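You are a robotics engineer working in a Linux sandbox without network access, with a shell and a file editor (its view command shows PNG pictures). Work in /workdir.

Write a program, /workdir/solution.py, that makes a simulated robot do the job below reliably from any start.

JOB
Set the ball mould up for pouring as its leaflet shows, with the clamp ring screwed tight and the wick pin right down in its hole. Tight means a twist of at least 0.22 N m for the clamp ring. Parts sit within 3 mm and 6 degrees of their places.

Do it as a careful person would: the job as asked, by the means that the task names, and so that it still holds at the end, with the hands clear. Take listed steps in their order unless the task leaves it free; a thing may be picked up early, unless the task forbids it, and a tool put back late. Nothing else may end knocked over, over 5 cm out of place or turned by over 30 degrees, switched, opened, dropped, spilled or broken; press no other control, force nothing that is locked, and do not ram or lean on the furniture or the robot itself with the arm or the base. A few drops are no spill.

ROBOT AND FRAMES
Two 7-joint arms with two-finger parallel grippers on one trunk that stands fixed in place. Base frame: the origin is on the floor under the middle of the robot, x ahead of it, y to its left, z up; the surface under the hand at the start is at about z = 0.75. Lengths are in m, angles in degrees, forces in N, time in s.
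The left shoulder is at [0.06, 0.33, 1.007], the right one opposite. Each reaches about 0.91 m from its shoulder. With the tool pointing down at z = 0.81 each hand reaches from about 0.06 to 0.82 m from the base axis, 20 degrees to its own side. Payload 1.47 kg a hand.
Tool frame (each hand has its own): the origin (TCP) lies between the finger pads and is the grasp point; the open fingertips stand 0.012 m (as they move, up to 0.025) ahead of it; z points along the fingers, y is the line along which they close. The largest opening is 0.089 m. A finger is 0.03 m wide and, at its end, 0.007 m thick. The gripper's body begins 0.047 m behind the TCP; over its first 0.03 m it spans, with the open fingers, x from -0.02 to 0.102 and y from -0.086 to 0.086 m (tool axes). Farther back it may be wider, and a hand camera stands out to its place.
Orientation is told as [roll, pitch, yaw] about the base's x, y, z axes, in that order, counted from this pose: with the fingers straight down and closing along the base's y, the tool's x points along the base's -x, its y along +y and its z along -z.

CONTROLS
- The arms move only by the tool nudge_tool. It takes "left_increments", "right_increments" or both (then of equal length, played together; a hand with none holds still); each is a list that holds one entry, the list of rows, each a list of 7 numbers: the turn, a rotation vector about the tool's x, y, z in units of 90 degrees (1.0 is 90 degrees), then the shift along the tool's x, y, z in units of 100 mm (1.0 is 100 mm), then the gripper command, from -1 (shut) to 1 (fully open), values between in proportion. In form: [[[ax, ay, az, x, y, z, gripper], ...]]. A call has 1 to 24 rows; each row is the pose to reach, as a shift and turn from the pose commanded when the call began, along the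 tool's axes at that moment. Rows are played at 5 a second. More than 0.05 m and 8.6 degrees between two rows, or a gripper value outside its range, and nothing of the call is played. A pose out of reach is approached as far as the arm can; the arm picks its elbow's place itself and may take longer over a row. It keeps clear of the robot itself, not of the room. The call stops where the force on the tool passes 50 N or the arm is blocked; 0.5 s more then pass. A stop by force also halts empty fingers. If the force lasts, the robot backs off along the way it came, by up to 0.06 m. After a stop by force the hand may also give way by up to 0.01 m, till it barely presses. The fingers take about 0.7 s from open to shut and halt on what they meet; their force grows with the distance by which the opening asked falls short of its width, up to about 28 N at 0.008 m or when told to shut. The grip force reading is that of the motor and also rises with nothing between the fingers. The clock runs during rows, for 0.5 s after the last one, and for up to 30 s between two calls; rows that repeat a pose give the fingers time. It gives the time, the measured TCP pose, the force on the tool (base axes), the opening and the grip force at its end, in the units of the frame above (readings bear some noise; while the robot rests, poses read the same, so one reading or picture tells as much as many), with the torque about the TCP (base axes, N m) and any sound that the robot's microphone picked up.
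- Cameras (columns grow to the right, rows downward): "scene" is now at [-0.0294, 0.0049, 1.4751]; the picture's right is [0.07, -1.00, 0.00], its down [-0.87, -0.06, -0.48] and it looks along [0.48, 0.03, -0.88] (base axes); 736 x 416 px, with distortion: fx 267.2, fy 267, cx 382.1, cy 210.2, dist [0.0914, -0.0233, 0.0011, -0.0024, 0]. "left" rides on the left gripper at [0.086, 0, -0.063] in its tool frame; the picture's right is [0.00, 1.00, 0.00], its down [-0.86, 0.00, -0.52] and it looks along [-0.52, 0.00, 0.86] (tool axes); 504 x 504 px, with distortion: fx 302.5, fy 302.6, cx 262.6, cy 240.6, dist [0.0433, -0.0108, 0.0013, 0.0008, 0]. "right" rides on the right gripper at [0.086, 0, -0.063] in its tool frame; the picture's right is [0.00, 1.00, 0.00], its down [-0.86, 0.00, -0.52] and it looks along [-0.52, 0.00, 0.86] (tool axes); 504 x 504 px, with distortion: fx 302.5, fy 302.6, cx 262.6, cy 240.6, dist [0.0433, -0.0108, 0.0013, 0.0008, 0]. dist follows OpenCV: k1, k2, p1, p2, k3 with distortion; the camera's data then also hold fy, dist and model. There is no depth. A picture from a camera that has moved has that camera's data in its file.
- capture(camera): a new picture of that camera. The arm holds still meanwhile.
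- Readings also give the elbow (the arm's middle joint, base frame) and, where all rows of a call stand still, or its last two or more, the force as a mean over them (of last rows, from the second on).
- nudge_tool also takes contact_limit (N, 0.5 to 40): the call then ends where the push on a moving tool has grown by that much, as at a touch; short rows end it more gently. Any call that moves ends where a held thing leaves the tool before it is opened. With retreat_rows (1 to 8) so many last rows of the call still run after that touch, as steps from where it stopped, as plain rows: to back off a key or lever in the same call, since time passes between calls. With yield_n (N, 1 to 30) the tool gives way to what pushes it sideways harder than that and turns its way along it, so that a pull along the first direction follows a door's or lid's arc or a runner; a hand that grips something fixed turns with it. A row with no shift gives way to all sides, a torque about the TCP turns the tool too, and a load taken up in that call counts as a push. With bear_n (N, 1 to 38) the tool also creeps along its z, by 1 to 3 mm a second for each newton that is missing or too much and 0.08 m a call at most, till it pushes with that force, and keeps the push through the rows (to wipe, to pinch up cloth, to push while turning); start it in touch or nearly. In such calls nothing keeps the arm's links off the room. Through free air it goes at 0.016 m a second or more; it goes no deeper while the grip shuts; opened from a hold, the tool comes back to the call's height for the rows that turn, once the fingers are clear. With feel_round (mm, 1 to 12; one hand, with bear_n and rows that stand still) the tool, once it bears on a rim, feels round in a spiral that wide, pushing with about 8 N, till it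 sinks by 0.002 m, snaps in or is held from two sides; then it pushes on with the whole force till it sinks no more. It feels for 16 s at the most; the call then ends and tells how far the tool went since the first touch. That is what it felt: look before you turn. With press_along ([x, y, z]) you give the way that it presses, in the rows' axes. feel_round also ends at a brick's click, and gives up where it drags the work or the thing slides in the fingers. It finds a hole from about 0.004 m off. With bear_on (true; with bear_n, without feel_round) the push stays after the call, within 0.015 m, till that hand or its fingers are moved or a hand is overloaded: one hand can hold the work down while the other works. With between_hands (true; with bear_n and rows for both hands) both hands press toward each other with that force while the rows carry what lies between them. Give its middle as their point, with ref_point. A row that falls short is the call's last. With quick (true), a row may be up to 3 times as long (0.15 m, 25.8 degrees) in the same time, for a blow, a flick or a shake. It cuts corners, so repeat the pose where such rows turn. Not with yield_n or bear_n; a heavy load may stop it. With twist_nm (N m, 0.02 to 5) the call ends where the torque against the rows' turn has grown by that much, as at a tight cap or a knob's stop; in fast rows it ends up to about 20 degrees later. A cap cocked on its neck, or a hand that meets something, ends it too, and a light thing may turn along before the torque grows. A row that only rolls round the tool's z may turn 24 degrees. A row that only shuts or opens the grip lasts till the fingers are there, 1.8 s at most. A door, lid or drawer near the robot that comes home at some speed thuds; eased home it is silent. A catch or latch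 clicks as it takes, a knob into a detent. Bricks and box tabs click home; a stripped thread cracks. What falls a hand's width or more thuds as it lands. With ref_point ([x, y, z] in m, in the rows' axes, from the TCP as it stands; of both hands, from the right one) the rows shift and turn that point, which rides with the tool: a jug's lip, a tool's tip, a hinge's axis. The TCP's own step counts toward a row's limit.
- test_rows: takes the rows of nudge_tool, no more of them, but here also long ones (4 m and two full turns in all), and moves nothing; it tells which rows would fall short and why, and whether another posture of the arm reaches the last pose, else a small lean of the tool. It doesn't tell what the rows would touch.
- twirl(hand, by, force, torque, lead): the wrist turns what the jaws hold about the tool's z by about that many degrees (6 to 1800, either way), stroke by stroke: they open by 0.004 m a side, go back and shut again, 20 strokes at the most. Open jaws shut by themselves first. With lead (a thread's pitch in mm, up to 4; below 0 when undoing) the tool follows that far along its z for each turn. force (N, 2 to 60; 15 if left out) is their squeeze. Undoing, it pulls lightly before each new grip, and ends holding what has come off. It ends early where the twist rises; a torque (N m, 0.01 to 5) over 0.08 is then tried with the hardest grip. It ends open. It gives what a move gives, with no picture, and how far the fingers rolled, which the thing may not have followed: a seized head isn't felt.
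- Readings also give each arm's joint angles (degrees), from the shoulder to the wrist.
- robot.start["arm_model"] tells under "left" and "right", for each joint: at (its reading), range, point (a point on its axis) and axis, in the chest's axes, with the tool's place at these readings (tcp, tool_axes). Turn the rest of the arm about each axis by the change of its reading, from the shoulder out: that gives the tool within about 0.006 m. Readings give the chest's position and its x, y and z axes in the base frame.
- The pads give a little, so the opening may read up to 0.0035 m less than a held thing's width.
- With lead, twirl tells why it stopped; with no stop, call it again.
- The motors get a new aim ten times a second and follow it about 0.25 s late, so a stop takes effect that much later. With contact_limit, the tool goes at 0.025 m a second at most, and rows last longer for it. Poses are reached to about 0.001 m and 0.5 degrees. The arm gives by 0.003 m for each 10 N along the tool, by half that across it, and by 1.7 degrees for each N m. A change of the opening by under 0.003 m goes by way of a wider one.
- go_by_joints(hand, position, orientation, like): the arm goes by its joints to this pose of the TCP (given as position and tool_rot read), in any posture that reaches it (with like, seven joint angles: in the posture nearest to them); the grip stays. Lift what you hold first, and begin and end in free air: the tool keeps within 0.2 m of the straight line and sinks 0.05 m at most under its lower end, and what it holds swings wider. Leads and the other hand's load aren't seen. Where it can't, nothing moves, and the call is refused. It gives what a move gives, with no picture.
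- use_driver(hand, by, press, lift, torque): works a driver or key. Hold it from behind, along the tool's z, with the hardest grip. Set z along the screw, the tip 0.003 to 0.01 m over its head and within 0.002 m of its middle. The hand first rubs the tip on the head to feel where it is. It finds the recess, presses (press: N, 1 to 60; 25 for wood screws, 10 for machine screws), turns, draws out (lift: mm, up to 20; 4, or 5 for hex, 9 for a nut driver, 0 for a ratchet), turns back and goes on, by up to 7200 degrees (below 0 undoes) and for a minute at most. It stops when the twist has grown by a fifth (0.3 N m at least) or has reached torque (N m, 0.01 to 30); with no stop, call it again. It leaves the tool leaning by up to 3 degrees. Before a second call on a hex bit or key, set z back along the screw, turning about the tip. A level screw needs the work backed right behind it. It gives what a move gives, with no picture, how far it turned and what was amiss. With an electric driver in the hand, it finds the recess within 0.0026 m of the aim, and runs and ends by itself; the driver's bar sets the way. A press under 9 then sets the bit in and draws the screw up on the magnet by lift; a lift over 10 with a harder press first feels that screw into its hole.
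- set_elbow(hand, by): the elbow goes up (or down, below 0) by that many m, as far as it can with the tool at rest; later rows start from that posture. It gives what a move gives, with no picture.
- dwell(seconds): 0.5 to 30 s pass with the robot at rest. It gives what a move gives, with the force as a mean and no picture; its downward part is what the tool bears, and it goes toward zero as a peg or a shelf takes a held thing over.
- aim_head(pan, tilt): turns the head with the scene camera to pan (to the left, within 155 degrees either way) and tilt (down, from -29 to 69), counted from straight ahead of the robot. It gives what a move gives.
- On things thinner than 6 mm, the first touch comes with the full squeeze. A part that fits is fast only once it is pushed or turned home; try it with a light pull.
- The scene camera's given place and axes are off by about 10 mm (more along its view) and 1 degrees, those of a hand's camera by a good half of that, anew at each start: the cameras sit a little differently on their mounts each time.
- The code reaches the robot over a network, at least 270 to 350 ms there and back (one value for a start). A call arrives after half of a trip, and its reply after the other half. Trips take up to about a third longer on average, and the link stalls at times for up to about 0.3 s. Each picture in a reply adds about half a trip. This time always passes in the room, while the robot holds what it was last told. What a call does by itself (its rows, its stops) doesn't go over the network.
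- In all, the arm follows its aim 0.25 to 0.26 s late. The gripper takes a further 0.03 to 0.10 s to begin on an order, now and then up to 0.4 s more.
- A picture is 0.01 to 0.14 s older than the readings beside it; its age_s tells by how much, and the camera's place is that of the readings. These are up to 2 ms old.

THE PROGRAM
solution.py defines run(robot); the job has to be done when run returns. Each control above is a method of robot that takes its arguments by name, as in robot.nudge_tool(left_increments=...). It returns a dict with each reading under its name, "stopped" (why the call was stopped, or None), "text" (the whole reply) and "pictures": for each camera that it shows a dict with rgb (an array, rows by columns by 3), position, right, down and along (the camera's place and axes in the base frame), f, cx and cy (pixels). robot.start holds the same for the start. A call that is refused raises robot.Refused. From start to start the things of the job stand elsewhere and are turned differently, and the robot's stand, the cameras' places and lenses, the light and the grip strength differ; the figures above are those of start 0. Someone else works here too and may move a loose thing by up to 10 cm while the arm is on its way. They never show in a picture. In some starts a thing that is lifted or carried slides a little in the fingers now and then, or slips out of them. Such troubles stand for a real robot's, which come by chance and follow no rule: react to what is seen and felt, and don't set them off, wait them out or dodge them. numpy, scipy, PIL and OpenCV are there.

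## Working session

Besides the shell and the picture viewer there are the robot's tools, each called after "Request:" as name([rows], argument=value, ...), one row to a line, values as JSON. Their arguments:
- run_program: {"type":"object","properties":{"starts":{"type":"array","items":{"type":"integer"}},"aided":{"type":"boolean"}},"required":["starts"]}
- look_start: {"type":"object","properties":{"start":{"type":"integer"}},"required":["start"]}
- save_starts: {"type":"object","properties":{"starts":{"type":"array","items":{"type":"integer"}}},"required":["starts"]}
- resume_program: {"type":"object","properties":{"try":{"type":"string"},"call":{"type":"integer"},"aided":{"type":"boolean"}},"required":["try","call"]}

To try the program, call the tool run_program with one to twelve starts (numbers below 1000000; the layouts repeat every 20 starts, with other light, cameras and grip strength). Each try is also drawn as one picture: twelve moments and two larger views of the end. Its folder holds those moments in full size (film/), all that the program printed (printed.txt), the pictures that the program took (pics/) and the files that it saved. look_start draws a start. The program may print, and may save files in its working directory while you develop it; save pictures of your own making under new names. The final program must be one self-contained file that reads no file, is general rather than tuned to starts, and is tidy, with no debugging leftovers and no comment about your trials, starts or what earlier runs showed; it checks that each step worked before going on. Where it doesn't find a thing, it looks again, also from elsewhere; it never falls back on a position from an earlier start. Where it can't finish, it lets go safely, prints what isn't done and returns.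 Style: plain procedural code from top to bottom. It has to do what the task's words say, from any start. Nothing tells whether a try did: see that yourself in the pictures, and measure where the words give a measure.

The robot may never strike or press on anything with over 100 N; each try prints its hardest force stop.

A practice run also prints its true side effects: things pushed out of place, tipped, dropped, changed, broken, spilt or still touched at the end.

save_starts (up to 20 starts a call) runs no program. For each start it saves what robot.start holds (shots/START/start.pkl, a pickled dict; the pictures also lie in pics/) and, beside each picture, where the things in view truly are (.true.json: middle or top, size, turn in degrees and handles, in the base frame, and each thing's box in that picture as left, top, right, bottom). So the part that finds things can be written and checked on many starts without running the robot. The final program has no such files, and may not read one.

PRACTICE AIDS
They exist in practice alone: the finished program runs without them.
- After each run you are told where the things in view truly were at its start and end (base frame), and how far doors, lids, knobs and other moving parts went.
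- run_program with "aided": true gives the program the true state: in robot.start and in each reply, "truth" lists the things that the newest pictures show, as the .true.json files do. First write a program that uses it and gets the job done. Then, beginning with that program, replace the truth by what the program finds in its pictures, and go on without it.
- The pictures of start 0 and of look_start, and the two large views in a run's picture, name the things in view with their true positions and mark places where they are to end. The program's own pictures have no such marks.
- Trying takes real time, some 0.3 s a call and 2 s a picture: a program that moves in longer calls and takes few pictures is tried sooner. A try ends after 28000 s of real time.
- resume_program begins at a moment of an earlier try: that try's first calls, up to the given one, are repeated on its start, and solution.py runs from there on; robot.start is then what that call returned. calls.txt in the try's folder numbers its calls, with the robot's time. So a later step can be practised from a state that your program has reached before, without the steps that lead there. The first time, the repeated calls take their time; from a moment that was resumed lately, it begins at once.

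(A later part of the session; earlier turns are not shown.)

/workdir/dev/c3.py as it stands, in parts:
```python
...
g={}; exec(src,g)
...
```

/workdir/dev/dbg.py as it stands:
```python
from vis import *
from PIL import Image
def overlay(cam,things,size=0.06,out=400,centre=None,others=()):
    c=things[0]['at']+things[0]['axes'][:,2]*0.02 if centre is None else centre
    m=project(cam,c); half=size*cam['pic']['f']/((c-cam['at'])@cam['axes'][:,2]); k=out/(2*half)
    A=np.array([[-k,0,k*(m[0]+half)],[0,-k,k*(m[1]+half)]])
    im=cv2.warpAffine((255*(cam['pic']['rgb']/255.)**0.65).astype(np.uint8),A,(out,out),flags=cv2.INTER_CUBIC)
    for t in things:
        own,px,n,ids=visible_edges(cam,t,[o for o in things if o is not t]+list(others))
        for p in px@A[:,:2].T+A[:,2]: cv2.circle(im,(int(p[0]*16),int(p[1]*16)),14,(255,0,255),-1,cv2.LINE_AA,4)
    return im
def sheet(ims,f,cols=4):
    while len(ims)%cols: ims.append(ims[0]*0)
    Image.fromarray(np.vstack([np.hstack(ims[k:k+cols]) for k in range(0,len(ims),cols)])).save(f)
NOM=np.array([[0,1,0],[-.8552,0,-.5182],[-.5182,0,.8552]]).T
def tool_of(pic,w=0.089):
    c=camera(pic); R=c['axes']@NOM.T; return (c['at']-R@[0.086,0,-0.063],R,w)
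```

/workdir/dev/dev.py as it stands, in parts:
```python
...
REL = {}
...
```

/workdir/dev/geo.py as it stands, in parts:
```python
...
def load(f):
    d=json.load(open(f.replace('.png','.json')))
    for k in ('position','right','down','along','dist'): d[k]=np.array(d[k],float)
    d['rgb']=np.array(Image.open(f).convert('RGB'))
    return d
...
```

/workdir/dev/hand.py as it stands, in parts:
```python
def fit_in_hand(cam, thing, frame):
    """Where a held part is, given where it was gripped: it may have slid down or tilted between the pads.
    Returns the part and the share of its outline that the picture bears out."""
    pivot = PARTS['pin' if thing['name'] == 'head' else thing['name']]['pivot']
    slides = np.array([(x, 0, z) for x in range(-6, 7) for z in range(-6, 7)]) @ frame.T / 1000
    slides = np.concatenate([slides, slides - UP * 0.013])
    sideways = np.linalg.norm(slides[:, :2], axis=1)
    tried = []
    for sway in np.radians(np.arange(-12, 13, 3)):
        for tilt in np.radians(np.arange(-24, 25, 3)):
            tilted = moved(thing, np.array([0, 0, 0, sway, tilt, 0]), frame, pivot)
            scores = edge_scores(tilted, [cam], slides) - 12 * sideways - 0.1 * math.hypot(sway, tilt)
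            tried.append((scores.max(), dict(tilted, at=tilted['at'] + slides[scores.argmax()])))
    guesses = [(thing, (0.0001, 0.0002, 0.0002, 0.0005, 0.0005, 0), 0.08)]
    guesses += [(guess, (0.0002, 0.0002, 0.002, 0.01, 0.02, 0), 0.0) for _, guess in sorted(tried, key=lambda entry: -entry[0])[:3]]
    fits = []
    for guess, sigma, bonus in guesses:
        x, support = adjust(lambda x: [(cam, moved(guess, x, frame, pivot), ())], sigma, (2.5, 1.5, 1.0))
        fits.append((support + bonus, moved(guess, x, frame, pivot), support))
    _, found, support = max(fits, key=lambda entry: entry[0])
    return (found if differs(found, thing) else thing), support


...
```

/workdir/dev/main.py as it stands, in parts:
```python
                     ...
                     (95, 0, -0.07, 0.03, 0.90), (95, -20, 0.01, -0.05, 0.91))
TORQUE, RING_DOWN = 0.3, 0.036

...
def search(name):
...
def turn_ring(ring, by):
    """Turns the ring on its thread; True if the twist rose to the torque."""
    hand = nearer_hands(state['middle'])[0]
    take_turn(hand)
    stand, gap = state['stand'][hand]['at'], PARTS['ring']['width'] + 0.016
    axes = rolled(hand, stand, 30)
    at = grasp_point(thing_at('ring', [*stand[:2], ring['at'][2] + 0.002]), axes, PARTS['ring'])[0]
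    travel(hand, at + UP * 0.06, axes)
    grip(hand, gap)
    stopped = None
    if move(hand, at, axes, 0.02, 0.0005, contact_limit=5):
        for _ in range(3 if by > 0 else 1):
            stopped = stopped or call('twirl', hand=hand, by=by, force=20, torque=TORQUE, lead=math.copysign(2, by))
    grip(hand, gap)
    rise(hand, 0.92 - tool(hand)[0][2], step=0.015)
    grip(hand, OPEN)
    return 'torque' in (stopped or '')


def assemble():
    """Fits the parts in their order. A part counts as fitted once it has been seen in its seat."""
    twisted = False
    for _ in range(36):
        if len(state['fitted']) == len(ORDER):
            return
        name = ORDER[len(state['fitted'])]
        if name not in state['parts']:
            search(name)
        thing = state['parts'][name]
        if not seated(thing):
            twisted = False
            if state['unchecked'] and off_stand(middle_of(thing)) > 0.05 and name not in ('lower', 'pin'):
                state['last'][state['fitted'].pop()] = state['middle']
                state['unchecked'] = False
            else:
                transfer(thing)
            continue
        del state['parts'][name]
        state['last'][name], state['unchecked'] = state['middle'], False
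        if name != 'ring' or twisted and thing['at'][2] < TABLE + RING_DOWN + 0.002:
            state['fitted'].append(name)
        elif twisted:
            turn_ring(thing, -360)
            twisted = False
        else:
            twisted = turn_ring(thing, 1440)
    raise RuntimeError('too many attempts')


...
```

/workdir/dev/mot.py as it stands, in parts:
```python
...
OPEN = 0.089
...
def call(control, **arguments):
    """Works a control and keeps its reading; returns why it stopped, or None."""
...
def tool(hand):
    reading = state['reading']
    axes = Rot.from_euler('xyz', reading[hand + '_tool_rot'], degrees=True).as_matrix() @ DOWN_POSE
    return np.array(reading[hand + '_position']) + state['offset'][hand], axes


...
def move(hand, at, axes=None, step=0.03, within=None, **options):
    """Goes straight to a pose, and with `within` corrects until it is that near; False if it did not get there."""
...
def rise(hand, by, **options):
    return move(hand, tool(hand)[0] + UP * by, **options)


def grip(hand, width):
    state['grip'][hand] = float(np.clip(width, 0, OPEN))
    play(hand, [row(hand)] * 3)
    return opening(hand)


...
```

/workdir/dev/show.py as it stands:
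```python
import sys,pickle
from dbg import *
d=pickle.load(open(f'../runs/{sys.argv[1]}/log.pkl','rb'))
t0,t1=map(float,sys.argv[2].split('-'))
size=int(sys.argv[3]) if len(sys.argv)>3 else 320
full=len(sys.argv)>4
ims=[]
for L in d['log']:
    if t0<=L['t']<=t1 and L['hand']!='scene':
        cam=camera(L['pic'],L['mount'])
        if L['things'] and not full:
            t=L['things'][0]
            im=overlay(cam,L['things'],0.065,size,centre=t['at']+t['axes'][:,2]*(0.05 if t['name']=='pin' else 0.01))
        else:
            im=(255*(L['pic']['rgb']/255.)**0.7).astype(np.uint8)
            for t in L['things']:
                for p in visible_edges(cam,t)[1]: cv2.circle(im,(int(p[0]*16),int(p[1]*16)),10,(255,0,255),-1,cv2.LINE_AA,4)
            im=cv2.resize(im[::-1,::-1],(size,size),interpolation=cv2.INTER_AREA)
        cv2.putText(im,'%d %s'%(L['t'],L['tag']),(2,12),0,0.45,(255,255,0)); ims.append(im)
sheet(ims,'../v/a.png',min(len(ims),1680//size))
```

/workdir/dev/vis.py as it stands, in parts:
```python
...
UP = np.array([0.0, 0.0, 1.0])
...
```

```bash
cd /workdir/dev; awk '$1>=500 && $1<=735' ../runs/022_start22/trace.txt | cut -c1-200; python3 show.py 022_start22 530-556 400
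```

```text
502 #198   settle seal c[413.4 149.3 770.5] tilt 0.0 0.71 TRUE [413. 149. 770.] tilt 0
511 #205   REL mould seal [ 0.6 -0.6 12.4] 1 -> [ 0.3  0.3 -0.5] 0 w 49.20 ['cross', 'travel', 'see_load']
514 #206     in hand seal c[465.5  10.1 836. ] tilt 6.2 0.38
514 #206   see seal c[465.5  10.1 836. ] tilt 6.2 was seal c[460.6  10.2 830.3] tilt 0.4 TRUE [461.   9. 844.] tilt 0
519 #208     in hand seal c[458.1  10.5 832. ] tilt 2.6 0.44
519 #208   see seal c[458.1  10.5 832. ] tilt 2.6 was seal c[460.1  10.6 831.4] tilt 0.2 TRUE [454.  10. 839.] tilt 6
524 #210     in hand seal c[461.3  10.7 830.3] tilt 3.2 0.41
524 #210   see seal c[461.3  10.7 830.3] tilt 3.2 was seal c[459.4  10.7 830.2] tilt 0.3 TRUE [456.  10. 837.] tilt 8
530 #212     in hand seal c[462.    8.6 829.6] tilt 1.4 0.41
530 #212   see seal c[462.    8.6 829.6] tilt 1.4 was seal c[460.9   8.5 830.8] tilt 0.1 TRUE [456.   8. 838.] tilt 5
543 #221    nudge_tool  right ['move', 'lower_in'] [454.4  10.7 825.1] [0.1, -6.6, 0.5] F [-0.2, 0.4, 0.2] w 49.20 | the force on the tool changed by as much as was asked  
546 #223   REL mould seal [ 0.8 -0.5 -0.3] 7 -> [ 1.1  0.1 -6. ] 7 w 49.20 ['cross', 'travel', 'see_load']
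549 #224     in hand seal c[458.9   7.3 831.8] tilt 8.8 0.27
549 #224   see NONE was seal c[459.    7.3 830.7] tilt 0.0 TRUE [452.   7. 844.] tilt 7
553 #225 LOWER_IN FAILED seal 49.20
557 #227    nudge_tool  right ['move', 'set_down'] [516.8 116.8 774.7] [0.0, -6.8, -56.2] F [-0.4, 0.7, 1.2] w 49.20 | the force on the tool changed by as much as was asked  
559 #227 SET DOWN seal c[520.  111.6 767.2] tilt 0.3 TRUE [516. 118. 780.] tilt 7 [0.0, -6.8, -56.2]
572 #233    go_by_joints  left ['make_ready', 'take_turn'] [ 389.8  159.8 1060.1] [0.0, 0.0, 0.1] F [0.1, 0.0, 0.4] w 88.90 | None  [  47.  -22.  -16.  122.   -6.   79. -147.]
582 #239     find_upright seal c[517.4 114.7 752.5] tilt 0.0 0.91 TRUE [516. 115. 752.] tilt 0
582 #239     find_any_way seal c[517.6 114.8 751.9] tilt 0.4 0.94 TRUE [516. 115. 752.] tilt 0
582 #239   examine [520.  111.6] seal c[517.4 114.7 752.5] tilt 0.0 TRUE [516. 115. 752.] tilt 0
613 #245     find_on_stand lower c[461.7  10.  793.2] tilt 0.1 0.77 TRUE [461.  10. 794.] tilt 0
613 #245   examine [460.   10.6] lower c[461.7  10.  793.2] tilt 0.1 TRUE [461.  10. 794.] tilt 0
613 #245 GRASP seal right [  0.   0. -60.] 0.00 cost 10 True
619 #246   cross False left ['take_turn', 'transfer', 'assemble'] [ 280.  400. 1080.] [-3.8 -1.   4.6] [  50.  -67.  -31.  134.  -30.  108. -128.]
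619 #247    go_by_joints  right ['make_ready', 'take_turn'] [ 390.2 -160.7 1060. ] [0.2, 0.0, 0.0] F [0.5, -0.6, -0.4] w 88.70 | None  [  47.  -22.  -16.  122.   -6.   79. -147.]
627 #250   settle seal c[516.4 115.5 752.5] tilt 0.0 0.93 TRUE [516. 115. 752.] tilt 0
634 #254   settle seal c[516.4 115.2 752.5] tilt 0.0 0.90 TRUE [516. 115. 752.] tilt 0
637 #257   settle seal c[516.5 115.3 752.5] tilt 0.0 0.81 TRUE [516. 115. 752.] tilt 0
646 #264   REL mould seal [ 2.  -0.2 19.5] 2 -> [-13.9  61.9 118.2] 0 w 39.50 ['cross', 'travel', 'see_load']
646 #264    nudge_tool  right ['cross', 'travel'] [476.2  39.  869.9] [0.2, -0.2, -15.9] F [-0.1, -0.6, 0.8] w 39.50 | the held thing left the tool  
650 #264   cross False right ['see_load', 'hover_over', 'lower_in'] [460.5  10.6 852.1] [15.2 28.8 17.9] [  45.   22.   -4.  104.    2.   53. -124.]
650 #264   see NONE was seal c[475.3  39.6 848.7] tilt 0.3 TRUE [507.  95. 752.] tilt 0
650 #264   not holding ['lower_in', 'transfer'] 39.50 [475.7  39.4 870. ]  []
650 #264 LOWER_IN FAILED seal 39.50
650 #264   not holding ['transfer', 'assemble'] 39.50 [475.7  39.4 870. ]  []
665 #273     find_upright seal c[507.5  95.1 752.5] tilt 0.0 0.92 TRUE [507.  95. 752.] tilt 0
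665 #273     find_any_way seal c[501.   87.9 763.3] tilt 61.3 0.37 TRUE [507.  95. 752.] tilt 0
665 #273   examine [475.3  39.6] NONE TRUE [507.  95. 752.] tilt 0
696 #279     find_on_stand seal c[460.7  10.7 802.3] tilt 1.5 0.00 TRUE [507.  95. 752.] tilt 0
696 #279     find_any_way seal c[461.   45.1 788.9] tilt 67.7 0.00 TRUE [507.  95. 752.] tilt 0
696 #279   examine [460.   10.6] NONE TRUE [507.  95. 752.] tilt 0
717 #285     find_upright seal c[507.4  95.1 752.5] tilt 0.0 0.93 TRUE [507.  95. 752.] tilt 0
729 #291     find_upright seal c[507.5  95.1 752.5] tilt 0.0 0.92 TRUE [507.  95. 752.] tilt 0
729 #291     find_any_way seal c[507.5  95.1 752.4] tilt 0.3 0.92 TRUE [507.  95. 752.] tilt 0
729 #291   examine [507.4  95.1] seal c[507.5  95.1 752.5] tilt 0.0 TRUE [507.  95. 752.] tilt 0
```

View /workdir/v/a.png

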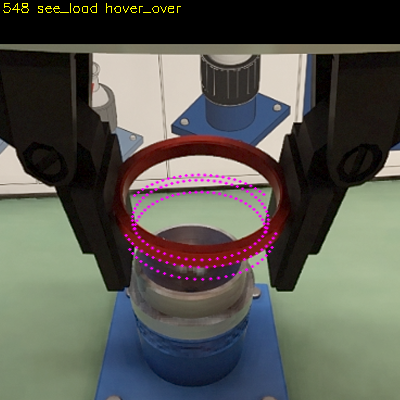

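```bash
cd /workdir/dev; grep "REL" ../runs/01[0-9]*/trace.txt ../runs/02*/trace.txt | grep -v "'grip'\|'rise', 'hover_over'" | python3 -c "
import sys,re,math
for l in sys.stdin:
    m=re.search(r'runs/(\S+)/trace.txt:(\d+) .*REL (.*?) \[(.*?)\] (\S+) -> \[(.*?)\] (\S+) w (\S+) (.*)',l)
    a=list(map(float,m[4].split())); b=list(map(float,m[6].split()))
    if math.dist(a,b)<30 and 'set_down' not in m[9] and ('lower_in' not in m[9] or 'hover' in m[9]): print(m[1],m[2],m[3][:9],[round(q-p,1) for p,q in zip(a,b)],m[5],m[7],m[8],m[9][:45])
" | tail -50; awk '$1>=486 && $1<=514' ../runs/022_start22/trace.txt | cut -c1-160; sed -n 196,207p ../runs/022_start22/calls.txt
```

```text
011_start11 177 mould sea [0.2, 0.1, 7.9] 2 0 68.60 at [461.5  11.1 825.1] fit
011_start12 180 mould sea [0.0, 0.0, 6.0] 1 0 67.70 at [562.1  59.7 824.4] fit
011_start13 171 mould sea [-0.8, 0.2, 6.2] 0 0 68.10 at [559.2   9.9 825.4] fit
011_start2 194 mould sea [-1.3, 0.1, 7.2] 1 0 67.60 at [459.7  10.3 825.2] fit
011_start6 187 mould sea [0.1, 0.1, 7.0] 1 0 67.50 at [650.4   0.1 825.1] fit
011_start6 439 wick pin [-6.5, 0.5, -0.1] 1 11 11.40 at [661.3   9.7 981. ] hover_over
011_start6 442 wick pin [-0.1, 0.1, 0.5] 11 2 11.40 at [673.8  -6.8 986.8] hover_over
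011_start9 163 mould sea [0.3, 0.0, 7.0] 0 0 68.20 at [461.3  10.4 824.8] fit
011_start9 247 clamp rin [-0.9, 0.5, 7.5] 0 1 58.60 at [460.9   9.7 900.6] hover_over
012_start14 247 mould sea [-0.4, 0.1, 7.0] 1 0 67.70 at [509.4 -40.5 825.3] fit
012_start18 308 mould sea [-0.1, -0.0, 6.8] 0 0 67.80 at [510.2 -41.1 824.9] fit
012_start18 404 upper mou [0.1, -4.0, -0.6] 0 8 28.30 at [508.4 -39.1 879.6] hover_over
012_start18 432 upper mou [0.5, 0.0, 0.3] 8 15 28.30 at [528.8 -40.  896.3] hover_over
012_start18 446 upper mou [0.6, -0.3, -0.5] 18 32 28.30 at [557.9 -38.2 914. ] hover_over
012_start18 461 upper mou [5.5, 0.7, -1.2] 33 51 28.30 at [562.4 -35.9 837.7] fit
012_start19 222 mould sea [-0.4, -0.7, 7.0] 1 0 68.30 at [609.4 111.7 825.1] fit
012_start19 625 wick pin [0.1, 0.8, 0.3] 0 10 12.20 at [620.1 167.  973.7] hover_over
012_start19 665 wick pin [0.7, 0.3, 0.7] 16 10 11.50 at [624.3  55.1 982.6] hover_over
012_start19 671 wick pin [-0.8, -0.2, -0.3] 10 2 11.50 at [629.9  57.7 977.1] hover_over
012_start20 255 mould sea [-0.4, 0.5, 0.0] 9 2 50.30 at [458.8  11.9 839.3] hover_over
012_start20 298 mould sea [0.9, 0.2, 6.9] 2 0 67.70 at [458.9  11.2 824.2] fit
012_start23 240 mould sea [-1.0, -0.4, 7.1] 0 0 68.30 at [459.9 110.7 825.7] fit
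012_start30 231 mould sea [-1.3, 0.6, 6.9] 0 0 67.60 at [578.7 -71.9 825.4] fit
013_start18 235 lower mou [0.1, 1.1, 10.4] 0 2 42.90 ['cross', 'travel', 'see_load']
013_start18 437 clamp rin [0.1, 0.1, 3.1] 0 0 58.40 ['cross', 'travel', 'see_load']
014_start7 428 upper mou [0.5, 1.4, 6.6] 0 2 29.80 ['cross', 'travel', 'see_load']
017_start2 381 clamp rin [0.5, 0.3, 4.7] 0 0 59.20 ['cross', 'travel', 'see_load']
017_start8 846 clamp rin [-0.5, 0.1, 3.6] 0 0 59.50 ['cross', 'travel', 'see_load']
021_start26 356 clamp rin [-0.5, 0.3, 5.2] 0 0 59.30 ['cross', 'travel', 'see_load']
022_start22 511 mould sea [-0.3, 0.9, -12.9] 1 0 49.20 ['cross', 'travel', 'see_load']
022_start22 546 mould sea [0.3, 0.6, -5.7] 7 7 49.20 ['cross', 'travel', 'see_load']
491 #190   settle seal c[413.2 149.2 770.5] tilt 0.0 0.77 TRUE [413. 149. 770.] tilt 0
498 #195   settle seal c[413.4 149.3 770.5] tilt 0.0 0.78 TRUE [413. 149. 770.] tilt 0
502 #198   settle seal c[413.4 149.3 770.5] tilt 0.0 0.71 TRUE [413. 149. 770.] tilt 0
511 #205   REL mould seal [ 0.6 -0.6 12.4] 1 -> [ 0.3  0.3 -0.5] 0 w 49.20 ['cross', 'travel', 'see_load']
514 #206     in hand seal c[465.5  10.1 836. ] tilt 6.2 0.38
514 #206   see seal c[465.5  10.1 836. ] tilt 6.2 was seal c[460.6  10.2 830.3] tilt 0.4 TRUE [461.   9. 844.] tilt 0
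196 500.6 s nudge_tool
197 501.9 s nudge_tool
198 502.3 s capture
199 503.8 s nudge_tool
200 505.0 s nudge_tool
201 506.3 s nudge_tool
202 507.5 s nudge_tool
203 509.3 s nudge_tool
204 510.8 s nudge_tool
205 514.4 s nudge_tool
206 514.7 s capture
207 518.9 s nudge_tool
```

```bash
cd /workdir/dev; python3 - <<'E'
s=open('hand.py').read()
s=s.replace("slides = np.concatenate([slides, slides - UP * 0.013])","slides = np.concatenate([slides + UP * rise for rise in (-0.013, 0, 0.013)])")
open('hand.py','w').write(s)
s=open('main.py').read()
s=s.replace("TORQUE, RING_DOWN = 0.3, 0.036","TORQUE, RING_DOWN = 0.35, 0.036")
old=s[s.index("    stopped = None\n    if move(hand, at, axes, 0.02, 0.0005"):s.index("def assemble")]
new='''    stops = []
    if move(hand, at, axes, 0.02, 0.0005, contact_limit=5):
        while len(stops) < (5 if by > 0 else 1) and stops[-2:] != [True, True]:
            stopped = call('twirl', hand=hand, by=by, force=20, torque=TORQUE, lead=math.copysign(2, by))
            stops.append('torque' in (stopped or ''))
            if stopped and not stops[-1]:
                break
    grip(hand, gap)
    rise(hand, 0.92 - tool(hand)[0][2], step=0.015)
    grip(hand, OPEN)
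    return stops[-2:] == [True, True]


'''
s=s.replace(old,new).replace('"""Turns the ring on its thread; True if the twist rose to the torque."""','"""Turns the ring on its thread; True if the twist rose to the torque twice running."""')
open('main.py','w').write(s)
E
cat > h2.py <<'E'
from c3 import *
half=int(sys.argv[1]); n=0; bad=0
for run in sorted(glob.glob('../runs/01[3-9]_*')+glob.glob('../runs/02[1-9]_*'))[half::2]:
    d=pickle.load(open(run+'/log.pkl','rb')); prev=None
    for L in d['log']:
        if not L['tag'].startswith('see_load'): prev=None; continue
        if L['load']['name']=='pin': continue
        prev=prev or L['load']
        T=[x for x in L['truth'] if x['name']==g['NM'][prev['name']]]
        if not T: continue
        cam=g['camera'](L['pic'],L['mount']); at,ax,w=L['pic']['tool']
        th=g['thing_at'](prev['name'],at+ax@prev['at'],ax@prev['axes'])
        t,s=g['fit_in_hand'](cam,th,ax)
        c=lambda t:t['at']+t['axes'][:,2]*g['PARTS'][t['name']]['height']/2
        e=np.linalg.norm(c(t)-T[0]['centre'])*1e3; e0=np.linalg.norm(c(th)-T[0]['centre'])*1e3
        n+=1
        if e>2.6 or e0>3 or s<0.4: print(run[8:],L['t'],t['name'],'slid %.1f err %.1f tilt %.0f/%s support %.2f'%(e0,e,g['tilt_of'](t),T[0]['tilt'],s),flush=True)
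print(n)
E
(python3 h2.py 0 > /tmp/a1.txt & python3 h2.py 1 > /tmp/a2.txt; wait); cat /tmp/a1.txt /tmp/a2.txt
```

```text
Traceback (most recent call last):
  File "/workdir/dev/h2.py", line 13, in <module>
    t,s=g['fit_in_hand'](cam,th,ax)
        ~~~~~~~~~~~~~~~~^^^^^^^^^^^
  File "<string>", line 1574, in g
  File "<string>", line 1592, in <lambda>
  File "<string>", line 1523, in say
KeyError: 'reading'
Traceback (most recent call last):
  File "/workdir/dev/h2.py", line 13, in <module>
    t,s=g['fit_in_hand'](cam,th,ax)
        ~~~~~~~~~~~~~~~~^^^^^^^^^^^
  File "<string>", line 1574, in g
  File "<string>", line 1592, in <lambda>
  File "<string>", line 1523, in say
KeyError: 'reading'
```

```bash
cd /workdir/dev; sed -i "s/^half=int/g['state']['reading']={'time_s':0}\nhalf=int/" h2.py; (python3 h2.py 0 > /tmp/a1.txt & python3 h2.py 1 > /tmp/a2.txt; wait); cat /tmp/a1.txt /tmp/a2.txt
```

```text
017_start2 386.9 ring slid 4.6 err 1.3 tilt 1/0 support 0.61
017_start2 391.6 ring slid 5.0 err 0.8 tilt 1/1 support 0.59
022_start22 514.4 seal slid 13.8 err 1.2 tilt 1/0 support 0.69
022_start22 518.9 seal slid 14.1 err 0.7 tilt 6/6 support 0.76
022_start22 523.9 seal slid 13.9 err 1.0 tilt 9/8 support 0.74
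022_start22 529.6 seal slid 13.6 err 1.1 tilt 6/5 support 0.72
022_start22 548.7 seal slid 18.8 err 0.6 tilt 7/7 support 0.70
76
013_start18 240.4 lower slid 11.0 err 1.1 tilt 2/2 support 0.87
013_start18 246.1 lower slid 10.3 err 0.5 tilt 1/0 support 0.86
013_start18 439.3 ring slid 3.8 err 0.8 tilt 1/0 support 0.61
013_start21 347.5 ring slid 1.3 err 1.3 tilt 1/0 support 0.39
013_start21 364.2 ring slid 3.9 err 0.9 tilt 1/0 support 0.49
014_start7 431.9 upper slid 7.6 err 1.3 tilt 2/2 support 0.80
014_start7 436.7 upper slid 7.1 err 1.7 tilt 1/0 support 0.75
017_start8 857.3 ring slid 3.0 err 0.8 tilt 1/0 support 0.72
021_start26 361.1 ring slid 5.1 err 0.8 tilt 2/0 support 0.51
021_start26 365.9 ring slid 5.6 err 0.9 tilt 1/1 support 0.51
65
```

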